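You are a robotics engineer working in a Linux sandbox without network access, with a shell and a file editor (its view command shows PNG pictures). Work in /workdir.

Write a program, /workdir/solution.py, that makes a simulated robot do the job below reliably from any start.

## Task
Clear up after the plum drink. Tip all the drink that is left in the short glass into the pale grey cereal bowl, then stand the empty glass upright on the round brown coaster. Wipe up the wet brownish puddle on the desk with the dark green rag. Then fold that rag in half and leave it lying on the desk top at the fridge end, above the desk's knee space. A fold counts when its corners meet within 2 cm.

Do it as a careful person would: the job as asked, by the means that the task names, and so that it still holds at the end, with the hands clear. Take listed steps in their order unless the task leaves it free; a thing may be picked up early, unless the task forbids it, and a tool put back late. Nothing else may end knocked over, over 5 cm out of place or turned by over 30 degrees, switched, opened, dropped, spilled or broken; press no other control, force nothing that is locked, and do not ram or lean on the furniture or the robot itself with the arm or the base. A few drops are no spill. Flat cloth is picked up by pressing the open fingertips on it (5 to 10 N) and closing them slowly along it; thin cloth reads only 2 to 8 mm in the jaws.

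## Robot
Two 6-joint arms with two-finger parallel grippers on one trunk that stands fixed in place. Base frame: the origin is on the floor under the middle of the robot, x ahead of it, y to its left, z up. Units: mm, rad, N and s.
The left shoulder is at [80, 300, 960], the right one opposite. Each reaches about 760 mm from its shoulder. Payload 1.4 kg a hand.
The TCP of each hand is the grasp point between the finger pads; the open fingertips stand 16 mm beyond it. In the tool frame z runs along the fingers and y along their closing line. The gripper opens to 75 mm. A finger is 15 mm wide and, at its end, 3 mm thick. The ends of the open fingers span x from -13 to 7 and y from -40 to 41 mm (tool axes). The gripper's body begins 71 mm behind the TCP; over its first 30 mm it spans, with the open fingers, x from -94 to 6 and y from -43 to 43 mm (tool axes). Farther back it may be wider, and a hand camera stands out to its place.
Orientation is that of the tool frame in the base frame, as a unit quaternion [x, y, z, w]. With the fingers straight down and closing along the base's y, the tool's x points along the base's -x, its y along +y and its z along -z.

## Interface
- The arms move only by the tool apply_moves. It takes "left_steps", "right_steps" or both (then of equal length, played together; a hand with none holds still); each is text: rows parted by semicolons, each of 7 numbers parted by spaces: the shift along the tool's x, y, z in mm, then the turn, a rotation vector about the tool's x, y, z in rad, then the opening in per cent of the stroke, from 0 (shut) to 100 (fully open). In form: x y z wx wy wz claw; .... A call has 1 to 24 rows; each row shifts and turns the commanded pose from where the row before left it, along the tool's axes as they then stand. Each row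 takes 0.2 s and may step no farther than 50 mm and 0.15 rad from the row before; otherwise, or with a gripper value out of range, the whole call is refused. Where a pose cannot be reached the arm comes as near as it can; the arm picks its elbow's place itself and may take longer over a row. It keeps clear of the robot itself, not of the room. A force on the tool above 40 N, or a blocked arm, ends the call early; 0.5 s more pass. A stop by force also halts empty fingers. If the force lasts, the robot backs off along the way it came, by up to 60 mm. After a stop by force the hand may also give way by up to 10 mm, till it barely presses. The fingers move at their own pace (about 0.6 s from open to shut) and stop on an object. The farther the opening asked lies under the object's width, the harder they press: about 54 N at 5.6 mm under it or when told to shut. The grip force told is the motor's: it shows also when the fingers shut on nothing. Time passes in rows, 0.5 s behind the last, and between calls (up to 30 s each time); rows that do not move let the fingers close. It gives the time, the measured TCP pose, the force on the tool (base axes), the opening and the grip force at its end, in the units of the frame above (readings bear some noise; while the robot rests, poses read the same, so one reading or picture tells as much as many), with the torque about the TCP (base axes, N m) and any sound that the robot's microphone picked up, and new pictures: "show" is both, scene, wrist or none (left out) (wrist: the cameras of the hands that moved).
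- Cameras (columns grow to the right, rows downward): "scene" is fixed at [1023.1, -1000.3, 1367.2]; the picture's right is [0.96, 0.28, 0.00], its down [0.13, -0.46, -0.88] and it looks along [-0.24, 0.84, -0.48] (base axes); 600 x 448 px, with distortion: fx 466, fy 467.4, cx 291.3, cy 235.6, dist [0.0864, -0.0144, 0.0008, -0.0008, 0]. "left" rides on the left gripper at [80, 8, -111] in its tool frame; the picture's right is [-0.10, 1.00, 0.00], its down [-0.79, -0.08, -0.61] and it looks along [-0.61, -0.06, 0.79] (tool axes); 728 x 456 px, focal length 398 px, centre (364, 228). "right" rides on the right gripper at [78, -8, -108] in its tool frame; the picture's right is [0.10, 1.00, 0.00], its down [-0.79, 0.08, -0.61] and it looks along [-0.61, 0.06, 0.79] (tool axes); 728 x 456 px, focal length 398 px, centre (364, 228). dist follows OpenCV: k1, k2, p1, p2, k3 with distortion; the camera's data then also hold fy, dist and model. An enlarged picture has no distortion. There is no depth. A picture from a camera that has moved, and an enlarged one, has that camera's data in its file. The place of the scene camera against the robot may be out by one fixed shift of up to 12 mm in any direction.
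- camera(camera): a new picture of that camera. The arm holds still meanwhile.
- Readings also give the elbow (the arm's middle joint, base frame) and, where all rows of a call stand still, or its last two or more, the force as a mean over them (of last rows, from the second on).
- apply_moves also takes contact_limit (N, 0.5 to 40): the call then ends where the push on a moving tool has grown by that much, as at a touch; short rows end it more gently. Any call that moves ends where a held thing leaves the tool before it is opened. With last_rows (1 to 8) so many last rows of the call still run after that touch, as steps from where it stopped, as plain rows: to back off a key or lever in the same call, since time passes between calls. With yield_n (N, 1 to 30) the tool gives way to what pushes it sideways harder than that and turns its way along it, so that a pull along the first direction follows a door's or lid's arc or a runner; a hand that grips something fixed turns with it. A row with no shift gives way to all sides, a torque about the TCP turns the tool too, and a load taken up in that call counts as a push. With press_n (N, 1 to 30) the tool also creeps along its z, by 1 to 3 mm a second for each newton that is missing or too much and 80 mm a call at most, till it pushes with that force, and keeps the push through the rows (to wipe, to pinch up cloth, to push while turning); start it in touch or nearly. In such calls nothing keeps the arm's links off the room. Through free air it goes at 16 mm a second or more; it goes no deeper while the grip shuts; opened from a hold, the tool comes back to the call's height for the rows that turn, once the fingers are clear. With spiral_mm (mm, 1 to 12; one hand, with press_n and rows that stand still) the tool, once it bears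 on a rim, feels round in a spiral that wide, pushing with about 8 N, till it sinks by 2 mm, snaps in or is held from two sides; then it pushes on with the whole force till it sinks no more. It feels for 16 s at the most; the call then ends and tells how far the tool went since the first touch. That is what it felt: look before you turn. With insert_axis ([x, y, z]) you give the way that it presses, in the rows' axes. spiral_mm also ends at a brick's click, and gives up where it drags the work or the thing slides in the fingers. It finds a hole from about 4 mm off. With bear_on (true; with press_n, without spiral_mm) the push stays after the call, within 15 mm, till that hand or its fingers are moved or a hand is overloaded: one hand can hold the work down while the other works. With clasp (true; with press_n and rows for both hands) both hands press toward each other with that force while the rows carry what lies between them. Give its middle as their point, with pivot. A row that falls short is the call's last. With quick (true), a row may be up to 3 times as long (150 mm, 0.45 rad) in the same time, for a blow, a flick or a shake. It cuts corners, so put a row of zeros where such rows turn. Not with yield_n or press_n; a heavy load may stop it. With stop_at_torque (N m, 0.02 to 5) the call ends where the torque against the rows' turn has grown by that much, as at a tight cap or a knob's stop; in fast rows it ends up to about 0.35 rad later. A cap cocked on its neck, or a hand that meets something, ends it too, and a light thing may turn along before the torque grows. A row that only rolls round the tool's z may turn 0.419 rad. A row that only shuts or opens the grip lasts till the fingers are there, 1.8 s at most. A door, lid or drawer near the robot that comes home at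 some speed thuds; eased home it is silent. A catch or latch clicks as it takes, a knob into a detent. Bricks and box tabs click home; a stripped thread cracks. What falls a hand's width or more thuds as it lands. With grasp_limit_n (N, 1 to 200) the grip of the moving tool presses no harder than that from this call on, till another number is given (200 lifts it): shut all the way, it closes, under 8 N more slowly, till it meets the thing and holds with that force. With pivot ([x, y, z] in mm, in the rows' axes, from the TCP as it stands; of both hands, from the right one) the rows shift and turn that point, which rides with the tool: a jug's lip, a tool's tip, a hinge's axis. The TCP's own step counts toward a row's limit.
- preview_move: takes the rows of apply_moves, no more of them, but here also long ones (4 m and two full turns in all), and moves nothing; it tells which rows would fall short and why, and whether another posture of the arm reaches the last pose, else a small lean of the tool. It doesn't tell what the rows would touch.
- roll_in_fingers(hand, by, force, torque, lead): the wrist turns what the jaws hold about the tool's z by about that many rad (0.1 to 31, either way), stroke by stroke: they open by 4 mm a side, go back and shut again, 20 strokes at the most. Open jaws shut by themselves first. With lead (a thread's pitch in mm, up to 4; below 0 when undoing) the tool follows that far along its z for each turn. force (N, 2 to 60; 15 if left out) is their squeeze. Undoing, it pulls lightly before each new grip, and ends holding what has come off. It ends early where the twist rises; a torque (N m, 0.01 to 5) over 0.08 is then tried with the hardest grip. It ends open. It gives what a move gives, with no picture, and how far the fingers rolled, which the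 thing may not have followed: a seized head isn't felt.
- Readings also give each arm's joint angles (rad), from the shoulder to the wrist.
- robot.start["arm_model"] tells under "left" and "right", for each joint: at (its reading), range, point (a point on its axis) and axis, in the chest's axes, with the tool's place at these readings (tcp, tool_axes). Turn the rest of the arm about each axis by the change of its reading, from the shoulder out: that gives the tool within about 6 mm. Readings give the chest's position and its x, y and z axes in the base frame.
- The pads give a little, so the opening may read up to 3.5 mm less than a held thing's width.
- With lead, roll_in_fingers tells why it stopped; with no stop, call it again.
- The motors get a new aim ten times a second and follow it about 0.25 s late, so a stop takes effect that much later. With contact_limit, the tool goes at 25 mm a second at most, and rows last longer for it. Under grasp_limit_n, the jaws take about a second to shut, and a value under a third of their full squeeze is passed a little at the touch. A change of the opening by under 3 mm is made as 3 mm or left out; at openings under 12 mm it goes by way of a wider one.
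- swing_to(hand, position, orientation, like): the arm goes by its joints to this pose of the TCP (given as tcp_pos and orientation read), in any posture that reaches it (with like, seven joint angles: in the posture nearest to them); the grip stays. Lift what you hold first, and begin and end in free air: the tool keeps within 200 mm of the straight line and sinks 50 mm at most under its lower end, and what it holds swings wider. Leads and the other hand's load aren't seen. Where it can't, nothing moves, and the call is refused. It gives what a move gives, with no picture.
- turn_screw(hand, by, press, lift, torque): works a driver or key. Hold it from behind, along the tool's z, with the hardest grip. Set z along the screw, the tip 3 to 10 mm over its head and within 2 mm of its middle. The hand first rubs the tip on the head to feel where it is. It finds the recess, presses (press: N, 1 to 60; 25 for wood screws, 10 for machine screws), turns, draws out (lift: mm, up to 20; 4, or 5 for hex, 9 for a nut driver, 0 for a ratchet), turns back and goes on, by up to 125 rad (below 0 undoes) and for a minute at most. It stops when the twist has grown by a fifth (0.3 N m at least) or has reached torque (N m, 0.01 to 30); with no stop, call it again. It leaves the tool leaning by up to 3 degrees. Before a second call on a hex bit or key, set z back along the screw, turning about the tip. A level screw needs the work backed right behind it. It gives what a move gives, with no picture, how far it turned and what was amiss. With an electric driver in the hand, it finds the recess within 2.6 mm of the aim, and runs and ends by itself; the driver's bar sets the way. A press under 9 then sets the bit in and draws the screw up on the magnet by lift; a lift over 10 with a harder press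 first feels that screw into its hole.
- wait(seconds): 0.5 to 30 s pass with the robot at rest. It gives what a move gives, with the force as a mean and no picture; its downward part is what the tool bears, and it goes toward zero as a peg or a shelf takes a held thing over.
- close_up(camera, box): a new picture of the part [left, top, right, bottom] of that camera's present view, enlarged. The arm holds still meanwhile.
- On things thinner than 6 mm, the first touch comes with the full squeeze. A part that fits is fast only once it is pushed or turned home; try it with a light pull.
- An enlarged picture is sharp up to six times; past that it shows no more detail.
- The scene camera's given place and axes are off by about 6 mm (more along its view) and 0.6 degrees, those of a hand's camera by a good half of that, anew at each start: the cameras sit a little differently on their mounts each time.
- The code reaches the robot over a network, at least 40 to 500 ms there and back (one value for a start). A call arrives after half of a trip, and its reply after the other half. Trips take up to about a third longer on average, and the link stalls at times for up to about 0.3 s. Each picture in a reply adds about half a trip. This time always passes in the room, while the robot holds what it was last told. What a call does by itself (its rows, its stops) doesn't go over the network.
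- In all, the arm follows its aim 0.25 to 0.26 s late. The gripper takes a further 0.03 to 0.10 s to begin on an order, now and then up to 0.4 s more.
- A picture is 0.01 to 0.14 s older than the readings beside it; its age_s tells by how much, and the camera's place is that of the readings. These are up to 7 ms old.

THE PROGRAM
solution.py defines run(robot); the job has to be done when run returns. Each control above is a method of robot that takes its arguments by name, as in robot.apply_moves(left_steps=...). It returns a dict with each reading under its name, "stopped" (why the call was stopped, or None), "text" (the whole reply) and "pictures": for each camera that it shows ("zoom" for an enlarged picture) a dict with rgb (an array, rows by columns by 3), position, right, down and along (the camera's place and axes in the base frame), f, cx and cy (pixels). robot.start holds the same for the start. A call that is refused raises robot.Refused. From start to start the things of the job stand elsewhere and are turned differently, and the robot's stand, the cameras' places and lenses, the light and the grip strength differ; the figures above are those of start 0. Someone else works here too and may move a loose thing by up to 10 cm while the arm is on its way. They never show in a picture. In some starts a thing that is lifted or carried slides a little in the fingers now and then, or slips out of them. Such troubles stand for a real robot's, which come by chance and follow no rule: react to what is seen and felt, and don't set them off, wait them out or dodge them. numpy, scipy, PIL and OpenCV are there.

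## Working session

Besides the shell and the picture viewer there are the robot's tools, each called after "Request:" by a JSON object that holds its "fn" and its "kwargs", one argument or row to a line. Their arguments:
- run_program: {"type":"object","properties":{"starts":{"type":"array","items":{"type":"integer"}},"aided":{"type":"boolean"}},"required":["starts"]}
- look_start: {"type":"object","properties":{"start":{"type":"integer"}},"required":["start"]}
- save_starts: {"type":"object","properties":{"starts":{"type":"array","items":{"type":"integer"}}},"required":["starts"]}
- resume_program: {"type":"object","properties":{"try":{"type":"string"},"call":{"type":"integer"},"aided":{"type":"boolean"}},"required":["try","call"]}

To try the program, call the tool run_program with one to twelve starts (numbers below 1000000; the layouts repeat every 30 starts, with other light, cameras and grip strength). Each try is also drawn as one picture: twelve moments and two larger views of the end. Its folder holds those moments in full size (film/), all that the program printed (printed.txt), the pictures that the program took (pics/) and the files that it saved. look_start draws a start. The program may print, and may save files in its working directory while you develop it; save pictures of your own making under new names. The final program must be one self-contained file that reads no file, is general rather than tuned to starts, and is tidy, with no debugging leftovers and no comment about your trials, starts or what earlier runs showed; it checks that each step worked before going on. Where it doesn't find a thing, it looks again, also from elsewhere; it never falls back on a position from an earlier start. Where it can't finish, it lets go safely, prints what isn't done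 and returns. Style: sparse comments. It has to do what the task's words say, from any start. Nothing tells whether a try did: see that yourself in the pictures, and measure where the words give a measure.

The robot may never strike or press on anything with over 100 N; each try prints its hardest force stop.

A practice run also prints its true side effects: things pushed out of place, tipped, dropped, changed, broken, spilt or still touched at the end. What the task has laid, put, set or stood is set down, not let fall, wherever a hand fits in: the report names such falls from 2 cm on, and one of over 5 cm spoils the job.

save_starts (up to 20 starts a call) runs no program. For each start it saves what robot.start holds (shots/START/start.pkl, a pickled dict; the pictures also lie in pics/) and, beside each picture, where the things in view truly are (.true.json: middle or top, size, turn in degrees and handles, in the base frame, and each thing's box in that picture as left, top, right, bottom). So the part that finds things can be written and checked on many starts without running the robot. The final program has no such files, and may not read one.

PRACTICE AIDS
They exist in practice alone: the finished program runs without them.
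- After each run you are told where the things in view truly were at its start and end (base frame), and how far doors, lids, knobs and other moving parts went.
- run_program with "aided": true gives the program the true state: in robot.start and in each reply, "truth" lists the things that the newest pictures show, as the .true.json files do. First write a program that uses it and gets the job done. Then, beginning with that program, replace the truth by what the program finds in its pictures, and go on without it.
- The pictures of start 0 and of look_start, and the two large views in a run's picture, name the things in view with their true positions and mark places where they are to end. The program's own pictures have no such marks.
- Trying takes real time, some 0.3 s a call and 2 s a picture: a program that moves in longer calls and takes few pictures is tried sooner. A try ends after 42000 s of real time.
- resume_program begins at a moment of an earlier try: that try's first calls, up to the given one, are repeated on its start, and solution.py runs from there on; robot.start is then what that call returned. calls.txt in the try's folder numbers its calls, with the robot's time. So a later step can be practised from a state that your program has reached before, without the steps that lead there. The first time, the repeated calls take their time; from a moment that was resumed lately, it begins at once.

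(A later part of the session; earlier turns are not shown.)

```bash
cd /workdir; ls; cat build.sh; cat src/a_base.py src/b_arm.py
```

```text
__pycache__
build.sh
cal
core.py
counter
crop.py
dev.py
exp.py
kin.py
ld.py
mont.py
pics
runs
shots
show.py
solution.py
src
start0
t1.py
t10.py
t11.py
t12.py
t13.py
t14.py
t15.py
t16.py
t17.py
t18.py
t18b.py
t19.py
t2.py
t20.py
t21.py
t22.py
t23.py
t24.py
t25.py
t26.py
t3.py
t4.py
t5.py
t6.py
t7.py
t8.py
t9.py
tab.py
v
vis.py
#!/bin/sh
cd /workdir; cat src/*.py > core.py
"""Pour the drink into the bowl, stand the glass on the coaster, wipe the puddle and fold the rag."""
import cv2
import numpy as np
from scipy.optimize import least_squares
from scipy.spatial.transform import Rotation

# Lengths are in mm. The arms are calibrated so that the desk top lies at DESK.
DESK = 780.0
HEIGHTS = {"glass": 72.0, "bowl": 68.8, "coaster": 4.7, "drink": 24.0}
RADII = {"glass": 32.9, "bowl": 73.3, "coaster": 50.2}
STROKE = 75.0
FINGERTIPS = np.array([[5.0, -40.4, 16.0], [5.0, 40.4, 16.0]])
UP = np.array([0.0, 0.0, 1.0])


class Unfinished(Exception):
    pass


def rot(v):
    return Rotation.from_rotvec(v).as_matrix()


def rotvec(R):
    return Rotation.from_matrix(R).as_rotvec()


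def orthonormal(M):
    u, _, vt = np.linalg.svd(M)
    return u @ vt


def length(v):
    return np.linalg.norm(v, axis=-1)


def unit(v):
    return v / (length(v)[..., None] + 1e-12)


def level(degrees):
    return np.array([np.cos(np.radians(degrees)), np.sin(np.radians(degrees)), 0.0])


def bearing(v):
    return np.degrees(np.arctan2(v[1], v[0]))


def at(point, height):
    return np.array([point[0], point[1], DESK + height])


def aim(heading, pitch, roll=0.0):
    """Tool axes for fingers that point along heading and pitch below the level, in degrees."""
    z = level(heading) * np.cos(np.radians(pitch)) - UP * np.sin(np.radians(pitch))
    y = level(heading + 90)
    return np.c_[np.cross(y, z), y, z] @ rot(UP * np.radians(roll))


def circle(radius, n):
    t = np.arange(n) * 2 * np.pi / n
    return radius * np.c_[np.cos(t), np.sin(t), np.zeros(n)]


class Arm:
    """One arm. Its poses are true ones: the readings corrected by the calibration in self.errors."""

    # joint offsets, base shift, camera shift and camera turn
    SPREAD = np.r_[np.radians([0.4, 0.3, 0.4, 3, 3, 3]), 10, 10, 10, 3.5, 3.5, 6, np.radians([0.35] * 3)]

    def __init__(self, robot, side):
        self.robot, self.side = robot, side
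        start = robot.start
        model = start["arm_model"][side]
        chest, origin = np.array(start["chest axes"]).T, np.array(start["chest position"])
        self.joints = [i for i, axis in enumerate(model["axis"]) if any(axis)]
        self.zero = np.array(model["at"])[self.joints]
        self.limits = np.array(model["range"])[self.joints].T
        self.points = np.array(model["point"])[self.joints] @ chest.T + origin
        self.axes = unit(np.array(model["axis"])[self.joints] @ chest.T)
        self.tcp = chest @ model["tcp"] + origin
        self.tool = orthonormal(chest @ np.array(model["tool_axes"]).T)
        self.errors = np.zeros(15)
        self.read(start)
        self.sent = self.raw
        self.claw = min(self.opening, STROKE)

    def read(self, reply):
        def value(name):
            return np.array(reply[f"{self.side}_{name}"], float)
        self.raw = value("tcp_pos"), Rotation.from_quat(value("orientation")).as_matrix()
        self.q = value("joint angles")[self.joints]
        self.opening, self.force = float(value("opening")), value("contact_force")

    def forward(self, q):
        R, t, points, axes = np.eye(3), np.zeros(3), [], []
        for point, axis, turn in zip(self.points, self.axes, rot(self.axes * (q - self.zero)[:, None])):
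            points.append(R @ point + t)
            axes.append(R @ axis)
            t, R = t + R @ (point - turn @ point), R @ turn
        return R @ self.tcp + t, R @ self.tool, np.array(points), np.array(axes)

    def solve(self, p, R, q=None, margin=0.03):
        """Joint readings for a true pose, and how far they fall short of it."""
        q = (self.q if q is None else q).copy()
        for _ in range(40):
            here, turned, points, axes = self.forward(q + self.errors[:6])
            miss = np.r_[p - self.errors[6:9] - here, 200 * rotvec(R @ turned.T)]
            J = np.vstack([np.cross(axes, here - points).T, 200 * axes.T])
            step = np.linalg.solve(J.T @ J + 30 * np.eye(6), J.T @ miss)
            last, q = q, np.clip(q + step / max(1, np.abs(step).max() / 0.4),
                                 self.limits[0] + margin, self.limits[1] - margin)
            if np.abs(q - last).max() < 1e-4:
                break
        return q, length(miss)

    def reaches(self, poses):
        q = self.q
        for p, R, *_ in poses:
            q, short = self.solve(p, R, q)
            if short > 2 or q[2] < 0.42:
                return False
        return True

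    def correction(self, q, errors=None):
        """The turn and shift that take a pose as read to the true one."""
        errors = self.errors if errors is None else errors
        read, true = self.forward(q), self.forward(q + errors[:6])
        turn = true[1] @ read[1].T
        return turn, true[0] + errors[6:9] - turn @ read[0]

    def true(self, raw):
        turn, shift = self.correction(self.q)
        return turn @ raw[0] + shift, turn @ raw[1]

    @property
    def pose(self):
        return self.true(self.raw)

    @property
    def target(self):
        return self.true(self.sent)

    def rows(self, poses, step, turn):
        """Rows through true poses (p, R) or (p, R, opening), each with the command that it ends at."""
        rows, q, (p, R), claw = [], self.q, self.sent, self.claw
        for goal, axes, *opening in poses:
            q = self.solve(goal, axes, q)[0]
            fix, shift = self.correction(q)
            way, spin = fix.T @ (goal - shift) - p, rotvec(R.T @ fix.T @ axes)
            n = int(max(length(way) / step, length(spin) / turn)) + 1
            claws = np.linspace(claw, opening[0] if opening else claw, n + 1)[1:]
            for claw in claws:
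                row = np.r_[R.T @ way / n, spin / n, np.clip(100 * claw / STROKE, 0, 100)]
                p, R = p + way / n, R @ rot(spin / n)
                rows.append((" ".join(f"{x:.4f}" for x in row), (p, R), claw))
        return rows

    def follow(self, poses, step=30.0, turn=0.1, rest=0, **options):
        return play({self: self.rows(poses, step, turn)}, rest, **options)

    def go(self, p, R, *opening, **options):
        return self.follow([(p, R, *opening)], **options)

    def settle(self, p, R, within=1.5, tries=3):
        """Make up for what friction and load leave between the command and the hand."""
        for _ in range(tries):
            here, axes = self.pose
            if length(p - here) < within and length(rotvec(R @ axes.T)) < 0.012 * within:
                break
            self.sent = self.raw
            self.go(p, R, step=10, rest=1)

    def look(self):
        return View(self.robot.camera(camera=self.side)["pictures"][self.side], self)


def play(plan, rest=0, **options):
    """Play the rows of one or both arms together. Gives the reason for a stop, or None."""
    count = max(map(len, plan.values())) + rest
    for arm, rows in plan.items():
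        _, sent, claw = rows[-1] if rows else (None, arm.sent, arm.claw)
        rows += [(f"0 0 0 0 0 0 {np.clip(100 * claw / STROKE, 0, 100):.4f}", sent, claw)] * (count - len(rows))
    for first in range(0, count, 24):
        parts = {arm: rows[first:first + 24] for arm, rows in plan.items()}
        steps = {f"{arm.side}_steps": ";".join(row[0] for row in rows) for arm, rows in parts.items()}
        reply = next(iter(plan)).robot.apply_moves(**steps, **options)
        stopped = reply["stopped"] or next((key for key in reply if "out of reach" in key), None)
        for arm, rows in parts.items():
            arm.read(reply)
            _, arm.sent, arm.claw = rows[-1]
            if stopped:
                arm.sent = arm.raw
        if stopped:
            return stopped
    return None
```

```bash
cd /workdir; cat src/c_view.py src/d_calib.py
```

```text
class View:
    """A hand camera's picture, with colours relative to those of the desk top."""

    def __init__(self, picture, arm):
        self.arm, self.q, self.raw, self.opening = arm, arm.q, arm.raw, arm.opening
        self.told = (np.array(picture["position"], float),
                     orthonormal(np.c_[picture["right"], picture["down"], picture["along"]]))
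        self.f, self.centre = picture["f"], np.array([picture["cx"], picture["cy"]]) - 0.5
        self.rgb = cv2.GaussianBlur(picture["rgb"].astype(np.float32), (0, 0), 0.7) + 1
        self.place()
        self.survey()

    def place(self, errors=None):
        errors = self.arm.errors if errors is None else errors
        turn, shift = self.arm.correction(self.q, errors)
        axes = turn @ self.told[1]
        self.origin, self.axes = turn @ self.told[0] + shift + axes @ errors[9:12], axes @ rot(errors[12:])
        self.tool = turn @ self.raw[0] + shift, turn @ self.raw[1]

    def survey(self):
        height, width = self.rgb.shape[:2]
        hand = np.zeros((height, width), np.uint8)
        for sign in (-1, 1):
            finger = np.array([(6, 0, 17), (6, 4, 17), (-13, 0, 17), (6, 25, -56), (-30, 25, -56), (-55, 0, -60)], float)
            finger[:, 1] = sign * (finger[:, 1] + self.opening / 2)
            cv2.fillConvexPoly(hand, cv2.convexHull(self.tool_px(finger).astype(np.int32)), 1)
        hand[int(self.tool_px(np.array([(6, 0, -56.0)]))[0, 1]) - 12:] = 1
        hand = cv2.dilate(hand, np.ones((5, 5) if self.arm.errors.any() else (31, 31)))
        hand[:3] = hand[:, :3] = hand[:, -3:] = 1
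        self.free = 1 - hand.astype(np.float32)
        pixels = np.dstack(np.meshgrid(np.arange(width), np.arange(height)))
        self.ground = self.on(pixels, DESK)
        x, y = self.ground[..., 0], self.ground[..., 1]
        self.near = (self.ray(pixels)[..., 2] < 0) & (np.abs(x - 730) < 350) & (np.abs(y + 80) < 520) & (hand == 0)
        colours = self.rgb[self.near] if self.near.any() else self.rgb.reshape(-1, 3)
        low, high = np.percentile(colours[:, 1], [70, 97])
        relative = self.rgb / np.median(colours[(colours[:, 1] >= low) & (colours[:, 1] <= high)], axis=0)
        self.light = relative[..., 1].copy()
        smooth = cv2.GaussianBlur(relative, (0, 0), 0.8)
        self.red, self.blue = (2 * (smooth[..., k] - smooth[..., 1]) / (smooth[..., k] + smooth[..., 1]) for k in (0, 2))

    def px(self, points):
        v = (points - self.origin) @ self.axes
        return self.f * v[..., :2] / np.maximum(v[..., 2:], 1) + self.centre

    def tool_px(self, points):
        return self.px(self.tool[0] + points @ self.tool[1].T)

    def ray(self, pixels):
        v = (pixels - self.centre) / self.f
        return np.concatenate([v, np.ones_like(v[..., :1])], axis=-1) @ self.axes.T

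    def on(self, pixels, z):
        ray = self.ray(pixels)
        return self.origin + ray * (z - self.origin[2]) / np.minimum(ray[..., 2:], -1e-3)

    def blobs(self, mask, least=40):
        n, labels, stats, _ = cv2.connectedComponentsWithStats((mask & self.near).astype(np.uint8))
        return [labels == k for k in range(1, n) if stats[k, cv2.CC_STAT_AREA] >= least]

    def outline(self, blob, height=0.0):
        """A blob's outline on a level plane, and which of its points are real edges and not cut-offs."""
        contours = cv2.findContours(blob.astype(np.uint8), cv2.RETR_EXTERNAL, cv2.CHAIN_APPROX_NONE)[0]
        pixels = max(contours, key=len)[:, 0]
        clear = cv2.erode(self.near.astype(np.uint8), np.ones((5, 5)))
        return self.on(pixels, DESK + height), clear[pixels[:, 1], pixels[:, 0]] > 0

    def lines(self):
        grey = cv2.GaussianBlur(self.light, (0, 0), 0.7)
        grey = np.clip(210 * grey, 0, 255).astype(np.uint8)
        found = cv2.createLineSegmentDetector(0, 0.8, 0.6, 1.0).detect(grey)[0]
        ends = np.zeros((0, 2, 2)) if found is None else found.reshape(-1, 2, 2)
        ends = ends[length(ends[:, 0] - ends[:, 1]) > 70]
        return ends[sample(self.free, ends.mean(axis=1, keepdims=True))[:, 0] > 0.5] if len(ends) else ends


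def sample(image, pixels):
    return cv2.remap(image, pixels.astype(np.float32), None, cv2.INTER_LINEAR)


def area_and_middle(outline):
    m = cv2.moments(outline[:, :2].astype(np.float32))
    return m["m00"], np.array([m["m10"], m["m01"]]) / max(m["m00"], 1e-6)


def ring_score(view, kind, centres, gap):
    """How well a level ring at each of these centres fits the rim of the glass, bowl or coaster."""
    ring = circle(RADII[kind], 48)
    pixels = view.px(centres[:, None] + ring)
    tangent = unit(np.roll(pixels, -1, axis=1) - np.roll(pixels, 1, axis=1))
    out = gap * np.dstack([-tangent[..., 1], tangent[..., 0]])

    def step(image):
        return sample(image, pixels - out) - sample(image, pixels + out)
    if kind == "glass":
        sides = np.minimum(sample(view.light, pixels - 1.6 * out), sample(view.light, pixels + 1.6 * out))
        fit = np.tanh((sides - sample(view.light, pixels)) / 0.12)
    elif kind == "bowl":
        far = unit(centres - view.origin)[:, :2] @ ring[:, :2].T > -10
        tinted = sample(view.blue, pixels - 2 * out) > 0.04
        fit = np.tanh(np.where(far, step(view.blue) / 0.08, tinted * step(view.light) / 0.15))
    else:
        fit = np.tanh(step(view.red) / 0.2) * (sample(view.blue, pixels - 2 * out) < -0.08)
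    seen = sample(view.free, pixels) > 0.99
    return (fit * seen).sum(axis=1) / np.maximum(seen.sum(axis=1), 0.7 * len(ring))


def grid(*spans):
    return np.stack(np.meshgrid(*[np.arange(-half, half + step / 2, step) for half, step in spans]), -1).reshape(-1, 3)


def fit_ring(view, kind, guesses, free_height):
    """The best centre for a rim among or near these guesses, and its score."""
    scores = np.concatenate([ring_score(view, kind, part, 2.2) for part in np.array_split(guesses, len(guesses) // 8000 + 1)])
    centre = guesses[scores.argmax()]
    for size, gap in ((1.5, 2.0), (0.6, 1.6), (0.25, 1.4)):
        along = unit(centre - view.origin)
        across = unit(np.cross(along, UP))
        if free_height:
            moves = grid((4 * size, size), (4 * size, size), (16 * size, 4 * size)) @ np.array([across, np.cross(along, across), along])
        else:
            moves = grid((6 * size, size), (8 * size, size), (0, 1)) @ np.array([across, np.cross(UP, across), UP])
        scores = ring_score(view, kind, centre + moves, gap)
        centre = centre + moves[scores.argmax()]
    return centre, scores.max()


def find_rim(view, kind, near=None, free_height=False):
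    """The centre of the rim of the glass, bowl or coaster, or None."""
    if kind == "bowl":
        seeds, moves = [(690, -150)], grid((230, 5), (350, 5), (0, 1))
    else:
        seeds = [outline.mean(axis=0) for outline, _ in brown_patches(view)[kind]] + ([] if near is None else [near])
        moves = grid((32, 2), (26, 2), (8 * free_height, 8)) if kind == "glass" else grid((45, 3), (45, 3), (0, 1))
    if not seeds:
        return None
    centre, score = fit_ring(view, kind, np.vstack([at(seed, HEIGHTS[kind]) + moves for seed in seeds]), free_height)
    view.score = score
    return centre if score > 0.5 else None


def brown_patches(view):
    """Outlines of the drink in the glass, of the coaster and of the puddle."""
    patches = {"glass": [], "coaster": [], "puddle": []}
    grain = view.light / cv2.GaussianBlur(view.light, (0, 0), 2.5)
    for blob in view.blobs(view.red > 0.105, least=100):
        core = cv2.erode(blob.astype(np.uint8), np.ones((5, 5))) > 0
        if core.sum() < 20:
            continue
        red, blue, light = (np.median(channel[core]) for channel in (view.red, view.blue, view.light))
        if light < 0.45 and red > 0.22 and blue > -0.85 * red:
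            patches["glass"].append(view.outline(blob, HEIGHTS["drink"]))
        elif red > 0.235 and np.std(grain[core]) > 0.035:
            patches["coaster"].append(view.outline(blob, HEIGHTS["coaster"]))
        elif light > 0.3 and blue < -0.6 * red:
            patches["puddle"].append(view.outline(blob))
    return patches


def find_patch(view, kind):
    """The middle of a brown patch, if all of it is in view."""
    whole = [(*area_and_middle(outline), outline[0, 2]) for outline, real in brown_patches(view)[kind] if real.mean() > 0.97]
    area, middle, z = max(whole, key=lambda found: found[0], default=(0, None, 0))
    return np.r_[middle, z] if area > 1000 else None


def fingertip_pixels(views):
    """Where the two open fingertips show. They alone stay dark in all the views."""
    light = np.sort([view.light for view in views], axis=0)[-2]
    expected = views[0].tool_px(FINGERTIPS)
    tips = []
    for u, v in expected.astype(int):
        window = cv2.resize(light[v - 40:v + 50, u - 45:u + 45], None, fx=4, fy=4, interpolation=cv2.INTER_CUBIC)
        limit = (np.percentile(window, 5) + np.percentile(window, 60)) / 2
        _, labels = cv2.connectedComponents((window < limit).astype(np.uint8))
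        finger = np.argwhere(labels == np.bincount(labels[-1][labels[-1] > 0], minlength=2).argmax())
        if not len(finger):
            raise Unfinished("a hand camera does not show the fingertips")
        end = finger[finger[:, 0] <= finger[:, 0].min() + 6]
        tips.append((np.array([end[:, 1].mean(), end[:, 0].min()]) + 0.5) / 4 - 0.5 + [u - 45, v - 40])
    return np.array(tips)


def sightings(view, rough):
    """What a view shows: (thing, height, pixel, its tolerance, distance or None)."""
    found = []
    for name in ("puddle", "coaster", "glass") if rough else ("puddle",):
        spot = find_patch(view, name)
        if spot is not None:
            found.append((name, spot, view.px(spot), 4.0 if name == "glass" else 1.0, None))
    for name in () if rough else RADII:
        spot = find_rim(view, name, free_height=True)
        if spot is not None:
            found.append((name, at(spot, HEIGHTS[name]), view.px(spot), 1.0, length(spot - view.origin)))
    return found


def calibrate(views, lock=None):
    """Fit the arms' errors to the fingertips, the room's straight edges and the things seen in several views."""
    arms = list(views)
    every = [view for arm in arms for view in views[arm]]
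    tips = {arm: fingertip_pixels(views[arm]) for arm in arms}
    lines = [view.lines() for view in every]
    count = 15 * len(arms)

    def misfit(x, tolerance):
        errors = dict(zip(arms, x[:count].reshape(-1, 15) * Arm.SPREAD))
        spots = {name: mark + np.r_[shift, 0] for (name, mark), shift in zip(marks.items(), x[count:].reshape(-1, 2))}
        if lock: spots.update({k: np.r_[v[:2], spots[k][2]] for k, v in lock.items() if k in spots})
        terms = []
        for view, ends, things in zip(every, lines, seen):
            view.place(errors[view.arm])
            normals = unit(np.cross(view.ray(ends[:, 0]), view.ray(ends[:, 1])))
            skew = normals[np.arange(len(ends)), np.abs(normals).argmin(axis=1)]
            terms.append(skew * length(ends[:, 0] - ends[:, 1]))
            for name, _, pixel, slack, distance in things:
                terms.append((view.px(spots[name]) - pixel) / slack)
                if distance:
                    terms.append([(length(spots[name] - view.origin) / distance - 1) / 0.012])
        terms = np.concatenate(terms) / tolerance
        terms = np.sign(terms) * np.sqrt(2 * np.log1p(terms ** 2 / 2)) * min(tolerance, 2)
        ends = [(views[arm][0].tool_px(FINGERTIPS) - tips[arm]).ravel() / TIPW for arm in arms]
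        return np.concatenate([terms, *ends, x[:count]])

    for rough, tolerances in ((True, (30, 8, 2)), (False, (4, 1))):
        seen = [sightings(view, rough) for view in every]
        flat = [thing for things in seen for thing in things]
        marks = {name: np.median([thing[1] for thing in flat if thing[0] == name], axis=0) for name, *_ in flat}
        x = np.concatenate([arm.errors / Arm.SPREAD for arm in arms] + [np.zeros(2 * len(marks))])
        for tolerance in tolerances:
            x = least_squares(misfit, x, args=(tolerance,), max_nfev=10).x
        for arm, errors in zip(arms, x[:count].reshape(-1, 15) * Arm.SPREAD):
            arm.errors = errors
        for view in every:
            view.place()
            view.survey()
    return marks, x[count:], tips, flat
TIPW = 0.8
```

```bash
cd /workdir; cat exp.py; cat ld.py; echo ------; cat runs/018*start8/solution.py 2>/dev/null || cat solution.py
```

```text
import pickle
from core import *
import core
np.set_printoptions(suppress=True,linewidth=200,precision=1)
def note(*a):
    with open('notes.txt','a') as f: print(*a,file=f)
class Spy:
    """records every reply"""
    def __init__(s,robot): s.r=robot; s.start=robot.start; s.Refused=robot.Refused; s.log=[dict(start=robot.start)]; s.last=robot.start
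    def __getattr__(s,n):
        def f(**kw):
            r=getattr(s.r,n)(**kw); s.log.append(dict(call=n,kw=kw,r=r))
            if 'time' in r: s.last=r
            if r.get('truth'): s.truth={t['name']:t for t in r['truth']}
            if r['stopped']: note('  STOP',len(s.log)-1,r['stopped'][:150])
            for k in r:
                if 'out of reach' in k: note('  REACH',len(s.log)-1,k[:6],r[k][:120])
            return r
        return f
    def save(s): pickle.dump(s.log,open('log.pkl','wb'))

import glob
def setup(robot,n=None):
    """arms with stored calibration"""
    for f in glob.glob('/workdir/cal/*.pkl'):
        c=pickle.load(open(f,'rb'))
        if (n is None and c['start']['left_tcp_pos']==robot.start['left_tcp_pos']) or f.endswith(f'/{n}.pkl'): break
    else: raise SystemExit('no cal')
    st=dict(robot.start); st.setdefault('arm_model',c['start']['arm_model'])
    robot=Spy(robot); robot.start=st; robot.log[0]['start']=st
    robot.truth={t['name']:t for t in (st.get('truth') or c['start']['truth'])}
    r,l=Arm(robot,'right'),Arm(robot,'left'); r.errors=c['errors']['right']; l.errors=c['errors']['left']
    robot.log[0]['errors']=c['errors']; robot.cal=c; robot.n=int(f.split('/')[-1][:-4])
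    return robot,r,l
def P(*a): return np.array(a,float)
def st(tag,a):
    p,R=a.pose; tips=p+np.array([[6,-a.opening/2,16],[6,a.opening/2,16]])@R.T
    note(tag,'call',len(a.robot.log)-1,'t',a.robot.last.get('time'),'p',p,'cmd-p',a.target[0]-p,'tipz',tips[:,2]-DESK,'F',a.force,'open',a.opening,'grip',a.robot.last.get(a.side+'_grasp_force'))
def rag(robot,tag=''):
    r=robot.camera(camera='scene'); t=robot.truth.get('green rag')
    if t: note('   RAG',tag,'call',len(robot.log)-1,np.array(t['own_corners']).astype(int).tolist(),'open',t['lies_open'],'top',t['top_z'],'outline',np.array(t['corners']).astype(int)[:,:2].tolist())
TIP=P(3,0,16)
def tipp(t,R): return t-R@TIP
def tip(a): p,R=a.pose; return p+R@TIP
def shut(a,frm,to,n=10,**k):
    return play({a:[(f"0 0 0 0 0 0 {c/STROKE*100:.2f}",a.sent,c) for c in np.linspace(frm,to,n+1)[1:]]},**k)
def watch(r,target,frm):
    """right camera looks at target from frm"""
    d=unit(target-frm); h=bearing(d); pit=np.degrees(np.arcsin(-d[2]))
    R=aim(h,pit+37.7-14); return frm-R@P(78,-8,-108),R
def ragpose(robot):
    robot.camera(camera='scene'); t=robot.truth['green rag']; O=np.array(t['corners']); O[:,2]=DESK
    c=O.mean(0); O=O[np.argsort([(bearing(o-c)+90)%360 for o in O])]   # back right, back left, front left, front right
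    return O
def slide_truth(robot,l,goal,th):
    for k in range(2):
        O=ragpose(robot); c=O.mean(0); now=bearing(O[0]+O[1]-O[2]-O[3]); note('ragpose',c,now)
        if length((c-goal)[:2])<8 and abs(now-th)<3: return O
        R=aim(-20+(now-th)/2,68); R2=aim(-20-(now-th)/2,68)
        l.follow([(tipp(at(c,50),R),R,75),(tipp(at(c,20),R),R)],rest=1); l.go(tipp(at(c,0),R),R,step=5)
        off=tip(l)-c; off[2]=0
        l.go(tipp(at(goal,0)+off,R2),R2,step=10,rest=1); st('slid',l)
        e=(goal+off-tip(l))*P(1,1,0); l.go(l.target[0]+e,R2,step=10,rest=1); st('slid',l)
        l.go(tipp(at(tip(l),20),R2),R2,step=10); l.go(tipp(at(goal,60),R2),R2)
    return ragpose(robot)

def both(l,r,pl,pr,step=10,rest=0): return play({l:l.rows(pl,step,.1),r:r.rows(pr,step,.1)},rest)
def zoom(robot,p,size=170): 
    s=robot.start['pictures']['scene'] if 'pictures' in robot.start and 'scene' in robot.start['pictures'] else robot.camera(camera='scene')['pictures']['scene']
    v=(p-s['position'])@np.c_[s['right'],s['down'],s['along']]; u=s['f']*v[:2]/v[2]+[s['cx'],s['cy']]; w=s['f']*size/v[2]
    u=np.clip(u,[w+1,.75*w+1],[599-w,447-.75*w]); robot.close_up(camera="scene",box=[int(u[0]-w),int(u[1]-.75*w),int(u[0]+w),int(u[1]+.75*w)])
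def variant(options):
    import os
    f='/workdir/counter'; k=int(open(f).read()) if os.path.exists(f) else 0
    open(f,'w').write(str(k+1)); note('VARIANT',k,options[k%len(options)]); return options[k%len(options)]
def steepest(a,t,h,top=62,off=P(5,0,16)):
    for p in range(top,34,-2):
        R=aim(h,p)
        if a.reaches([(t-R@off,R)]): return p
    return 35
import pickle,sys,time
from core import *
import core
np.set_printoptions(suppress=True,linewidth=200)
class Fake: pass
def load(run):
    log=pickle.load(open(run+'/log.pkl','rb')); rb=Fake(); rb.start=log[0]['start']
    arms={s:Arm(rb,s) for s in('right','left')}; V=[]
    for i,e in enumerate(log[1:]):
        for s,a in arms.items():
            if s+'_tcp_pos' in e['r']: a.read(e['r'])
            if s in e['r'].get('pictures',{}): V.append(View(e['r']['pictures'][s],a)); V[-1].call=i+1
    return arms,V,{t['name']:t for t in rb.start.get('truth',[])},log
def load2(run):
    log=pickle.load(open(run+'/log.pkl','rb')); rb=Fake(); rb.start=log[0]['start']
    arms={s:Arm(rb,s) for s in('right','left')}; V=[]
    for s,a in arms.items(): a.errors=log[0]['errors'][s]
    T={}
    for i,e in enumerate(log[1:]):
        T=dict(T,**{t['name']:t for t in e['r'].get('truth') or []})
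        for s,a in arms.items():
            if s+'_tcp_pos' in e['r']: a.read(e['r'])
            if s in e['r'].get('pictures',{}): V.append(View(e['r']['pictures'][s],a)); V[-1].call=i+1; V[-1].T=T
    return arms,V,log
def top(view,img,x0=420,x1=760,y0=-120,y1=340,z=0,s=1.5):
    """top view: up = +x, left = +y"""
    xs=np.arange(x1,x0,-1/s); ys=np.arange(y1,y0,-1/s)
    G=np.dstack([np.repeat(xs[:,None],len(ys),1),np.repeat(ys[None],len(xs),0),np.full((len(xs),len(ys)),DESK+z)])
    return sample(img,view.px(G))
def nice(im): return (255*np.clip(im/max(1,np.percentile(im,97))*0.85,0,1)**0.75).astype(np.uint8)[...,::-1].copy()
def sheet(ims,cols,out='v/a.png'):
    H=max(i.shape[0] for i in ims);W=max(i.shape[1] for i in ims)
    M=np.zeros((H*-(-len(ims)//cols),W*cols,3),np.uint8)
    for k,i in enumerate(ims): M[k//cols*H:k//cols*H+i.shape[0],k%cols*W:k%cols*W+i.shape[1]]=i if i.ndim==3 else i[...,None]
    cv2.imwrite(out,M)
------
import sys; sys.path.insert(0,'/workdir')
from exp import *
def run(robot):
    robot,r,l=setup(robot)
    try: main(robot,r,l)
    finally: robot.save()
def tr(robot,tag):
    robot.camera(camera='scene'); note('  T',tag,{k:v for k,v in robot.truth['short glass'].items() if k not in('name','box','size')},robot.truth['cereal bowl']['centre'])
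def main(robot,r,l):
    # turn per row, beta, lip past centre, height
    turn,be0,past,H={1:(.149,60,5,140),5:(.08,60,5,140),9:(.149,60,-15,140),10:(.28,60,-10,140),13:(.149,80,5,140),16:(.08,70,15,140),25:(.04,60,15,140),38:(.149,70,5,140)}[robot.n]
    G,B,C=(at(robot.truth[k]['centre'],0) for k in('short glass','cereal bowl','coaster'))
    S=P(60,-300,DESK); h=bearing(G-S)
    r.go(P(430,-320,980),aim(0,65))
    for s,p,z in [(8,28,50),(8,26,54),(8,24,56),(10,22,58),(12,21,59),(15,20,60)]:
        if r.reaches([(at(G-s*level(h),z),aim(h,p))]): break
    R=aim(h,p); grasp=at(G-s*level(h),z); pre=grasp-70*level(h)
    r.follow([(pre+80*UP,R,75),(pre+12*UP,R)],rest=2); r.settle(pre,R)
    r.go(grasp,R,step=10,rest=2); st('at',r)
    r.follow([(*r.target,0)],rest=1); st('shut',r)
    mouth=r.pose[1].T@(at(G,72)-r.pose[0]); p=np.degrees(np.arcsin(-r.pose[1][2,2])); note('plan',s,p,z,mouth)
    hb=bearing(B-S)
    def pour(t,be,back):
        Q=rot(np.radians(t)*np.cross(UP,level(be))); Z=rot(UP*np.radians(hb-bearing((Q@aim(0,p))[:,2]))); R=Z@Q@aim(0,p)
        lip=B+past*(Z@level(be))-back*level(hb)
        return at(lip-R@mouth-Z@Q@(33*level(be))*min(1,t/50),H+max(0,40-t)),R
    for be,back in [(b,k) for b in range(be0,96,5) for k in(0,10,20)]+[(95,30)]:
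        if r.reaches([pour(t,be,back) for t in(40,55,70,85,100,110)]): break
    top=max(t for t in range(100,126,2) if t==100 or r.reaches([pour(x,be,back) for x in(40,70,100,t)]))
    note('be',be,'back',back,'top',top)
    r.follow([(grasp+30*UP-10*level(h),R),(at(grasp-60*level(h),180),R),(pour(0,be,back+30)[0],aim(hb,p)),pour(20,be,back+15),pour(40,be,back)],step=15,turn=.07,rest=2); st('40',r)
    r.settle(*pour(40,be,back),within=3); st('40s',r); tr(robot,40); zoom(robot,at(B,70),160)
    off=r.target[0]-r.pose[0]
    way=[(pour(t,be,back)[0]+off*(1-(t-40)/150),pour(t,be,back)[1]) for t in np.arange(40,top+1,np.degrees(turn)*.88)[1:]]+[pour(top,be,back)]
    r.follow(way,step=40,turn=max(turn,.149),rest=5,quick=turn>.15); st('top',r); tr(robot,top); zoom(robot,at(B,70),160); r.look()
    robot.wait(seconds=2)
    r.follow([(pour(t,be,back)[0]+UP*30*(top-t)/top,pour(t,be,back)[1]) for t in(90,65,40,20)],step=20,turn=.14,rest=3); st('back',r); tr(robot,'end'); zoom(robot,at(B,70),160); r.look()
```

```bash
cd /workdir; ls runs | tr '\n' ' '; echo; f=$(ls -d runs/016* | head -1); cat $f/solution.py; echo -------; f=$(ls -d runs/017* | head -1); cat $f/solution.py
```

```text
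003_start27 004_start0 005_start0 005_start1 005_start4 006_start1 006_start3 007_start1 007_start10 007_start13 007_start16 007_start25 007_start38 007_start5 007_start9 008_start1 009_start1 009_start25 009_start38 009_start5 010_start1 010_start25 010_start38 010_start5 011_start1 012_start1 012_start25 012_start38 012_start5 013_start1 013_start25 013_start38 013_start5 014_start1 014_start25 014_start38 014_start5 015_start1 015_start25 015_start38 015_start5 016_start1 016_start25 016_start38 016_start5 017_start1 017_start16 017_start25 017_start38 018_start1 018_start10 018_start13 018_start16 018_start25 018_start38 018_start5 018_start9 
import sys; sys.path.insert(0,'/workdir')
from exp import *
def run(robot):
    robot,r,l=setup(robot)
    try: main(robot,r,l)
    finally: robot.save()
def main(robot,r,l):
    d,op,tilt,z0,hr,hl,over=variant([(26,40,2,3,45,-58,0),(26,40,2,3,45,-58,6),(22,38,2,3,45,-58,0),(26,40,0,3,45,-58,6)])
    x0=robot.truth['green rag']['centre'][0]
    slide_truth(robot,l,at((x0-15,140),0),-2)
    robot.camera(camera='scene'); C=np.array(robot.truth['green rag']['own_corners']); rag(robot)
    e=unit((C[2]-C[1])*P(1,1,0)); n=np.cross(UP,e); th=bearing(e)
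    G={r:dict(h=th+hr,c=C[1],top=46),l:dict(h=th+hl,c=C[2],top=62)}
    for a,g in G.items():
        g['inner']=at(g['c']-d*level(g['h']+90)-(4*level(g['h']) if a is l else 0)*0,0)
        g['p']=steepest(a,g['inner']+10*UP+20*n,g['h'],g['top']); note(a.side,g)
    def pose(a,o,z,shift=0):
        g=G[a]; R=rot(level(g['h'])*np.radians(tilt))@aim(g['h'],g['p'])
        return g['inner']+UP*z+shift-R@P(6,-o/2,16),R,o
    def two(f,step,rest=0): return play({a:a.rows(f(a),step,.1) for a in G},rest)
    r.go(P(430,-150,930),aim(30,60)); 
    two(lambda a:[pose(a,op,70,-60*level(G[a]['h'])),pose(a,op,35)],25,2)
    for a in G: a.settle(*pose(a,op,25)[:2]); st('above',a)
    two(lambda a:[pose(a,op,z0)],5,2)
    for a in G: st('pressed',a)
    two(lambda a:[pose(a,13,z0)],2,0)
    two(lambda a:[pose(a,6,z0)[:2]+(0,)],9,1)
    for a in G: st('shut',a)
    rag(robot); zoom(robot,at(C[1]+90*e,40),200)
    if max(r.opening,l.opening)>4.6 or min(r.opening,l.opening)<1: note('BAD GRIP'); return
    L=140
    def way(a,deg):
        f=np.radians(deg); g=G[a]; k=1-0.12*np.sin(2*f)**2
        t=g['inner']-n*L*(1-k*np.cos(f))+UP*(16+0.85*L*k*np.sin(f))
        h=g['h']+deg/180*(-15 if a is r else 8)
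        R=aim(h,steepest(a,t,h,g['top'])); return t-R@P(6,0,16),R
    for seg in ((15,30,45,60,75,90),(105,120,135,150,165,175),(165,150,135,120,105,90),(75,60,45,30,15,5)):
        two(lambda a:[way(a,x) for x in seg],14,1)
        for a in G: st(str(seg[-1]),a)
        rag(robot); zoom(robot,at(C[1]+90*e-140*n,40),260)
    two(lambda a:[pose(a,4,10,n*over)[:2]],4,1); rag(robot,'down')
    for a in G: st('down',a)
    two(lambda a:[pose(a,op+10,12,n*over)],4,1); rag(robot,'open'); two(lambda a:[pose(a,op+10,60,-20*level(G[a]['h']))],12); rag(robot); zoom(robot,at(C[1]+90*e-70*n,20),200)
    r.go(P(430,-150,930),aim(30,60))
    for p,h,pit in (((520,250,860),-30,65),((560,230,850),-60,70),((520,200,900),0,80)):
        l.go(P(*p),aim(h,pit),75,rest=4); l.look()
-------
import sys; sys.path.insert(0,'/workdir')
from exp import *
def run(robot):
    robot,r,l=setup(robot)
    try: main(robot,r,l)
    finally: robot.save()
def vantage(arm,target,heading,distance,height):
    R=aim(heading,min(np.degrees(np.arctan2(height,distance))+25,88))
    return at(target-distance*level(heading),height)-R@P(80,0,-110),R
def tr(robot,tag):
    robot.camera(camera='scene'); note('  T',tag,{k:v for k,v in robot.truth['short glass'].items() if k not in('name','box','size')})
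def main(robot,r,l):
    top,H=variant([(110,115),(100,125),(114,105),(105,140)])
    G,B,C=(at(robot.truth[k]['centre'],0) for k in('short glass','cereal bowl','coaster'))
    S=P(60,-300,DESK); SL=P(60,300,DESK); h=bearing(G-S)
    play({r:r.rows([(P(430,-320,980),aim(0,65)),vantage(r,G,h,290,190)],30,.1),l:l.rows([(P(420,250,1010),aim(-10,72)),vantage(l,B,bearing(B-SL),400,260)],30,.1)},5)
    v=r.look(); g=find_rim(v,'glass',G); note('rim',g,G); 
    for s,p,z in [(0,35,50),(0,32,52),(0,29,54),(0,26,56),(4,24,57),(8,23,58),(12,21,59),(15,20,60)]:
        if r.reaches([(at(G-s*level(h),z),aim(h,p))]): break
    note('plan',s,p,z); R=aim(h,p); grasp=at(G-s*level(h),z); pre=grasp-80*level(h)
    r.follow([(pre+60*UP,R,75),(pre+12*UP,R)],rest=2); r.settle(pre,R); r.follow([],rest=3); st('pre',r); r.look(); zoom(robot,at(G-80*level(h),40),200)
    r.go(grasp-35*level(h),R,step=10,rest=4); st('mid',r); r.look()
    r.go(grasp,R,step=10,rest=3); st('at',r); r.look(); tr(robot,'at')
    r.follow([(*r.target,0)],rest=1); st('shut',r); r.look(); zoom(robot,at(G-80*level(h),40),200); tr(robot,'shut')
    held=r.pose[1].T@(at(G,72)-r.pose[0]); note('held',held)
    r.follow([(grasp+20*UP-5*level(h),R),(grasp+100*UP-50*level(h),R)],step=12,rest=3); st('lift',r); r.look(); tr(robot,'lift'); l.look()
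    hb=bearing(B-S); be=95
    for back in(0,10,20,30,40):
        poses=[]
        for t in(30,45,60,75,90,top):
            Q=rot(np.radians(t)*np.cross(UP,level(be))); Z=rot(UP*np.radians(hb-bearing((Q@aim(0,p))[:,2])))
            lip=at(B-15*level(hb+90)-(back+max(0,45-t))*level(hb),max(H,85+62*np.cos(np.radians(t))))
            poses.append((lip-Z@Q@(33*level(be)+(72-z)*UP+s*level(0)),Z@Q@aim(0,p)))
        if r.reaches(poses): break
    note('back',back,r.reaches(poses))
    r.follow(poses[:2],step=15,turn=.06,rest=2); st('45',r); l.look(); zoom(robot,at(B,90),200)
    for k in(2,3,4,5):
        r.follow(poses[k:k+1],step=10,turn=.03,rest=3); st(f'pour{k}',r); zoom(robot,at(B,90),200); tr(robot,k); r.look()
    robot.wait(seconds=2); l.look(); r.look()
    r.follow(poses[-2::-1],step=15,turn=.1)
    hc=bearing(C-S); Rc=aim(hc,p); put=at(C-s*level(hc),z+6)
    r.follow([(at(0.5*(B+C)-30*level(hc),z+100),aim((hb+hc)/2,p)),(put+60*UP,Rc)],step=20,rest=2)
    l.follow([vantage(l,C,bearing(C-SL),400,260)],rest=5); l.look(); r.look(); tr(robot,'over'); st('over',r)
    r.go(put+20*UP,Rc,step=10,rest=1); r.settle(put+15*UP,Rc); st('near',r); r.look()
    for dz in(5,0,-5,-10,-15):
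        r.go(put+dz*UP,Rc,step=5,rest=2); st(f'down{dz}',r); tr(robot,dz)
    zoom(robot,at(C,40),200)
    r.follow([(*r.pose,75)],rest=1); st('open',r); tr(robot,'open')
    r.go(r.target[0]+70*UP-25*level(hc),Rc,step=8,rest=1); r.follow([vantage(r,C,hc,200,230)],rest=5); r.look(); l.look(); tr(robot,'end')
```

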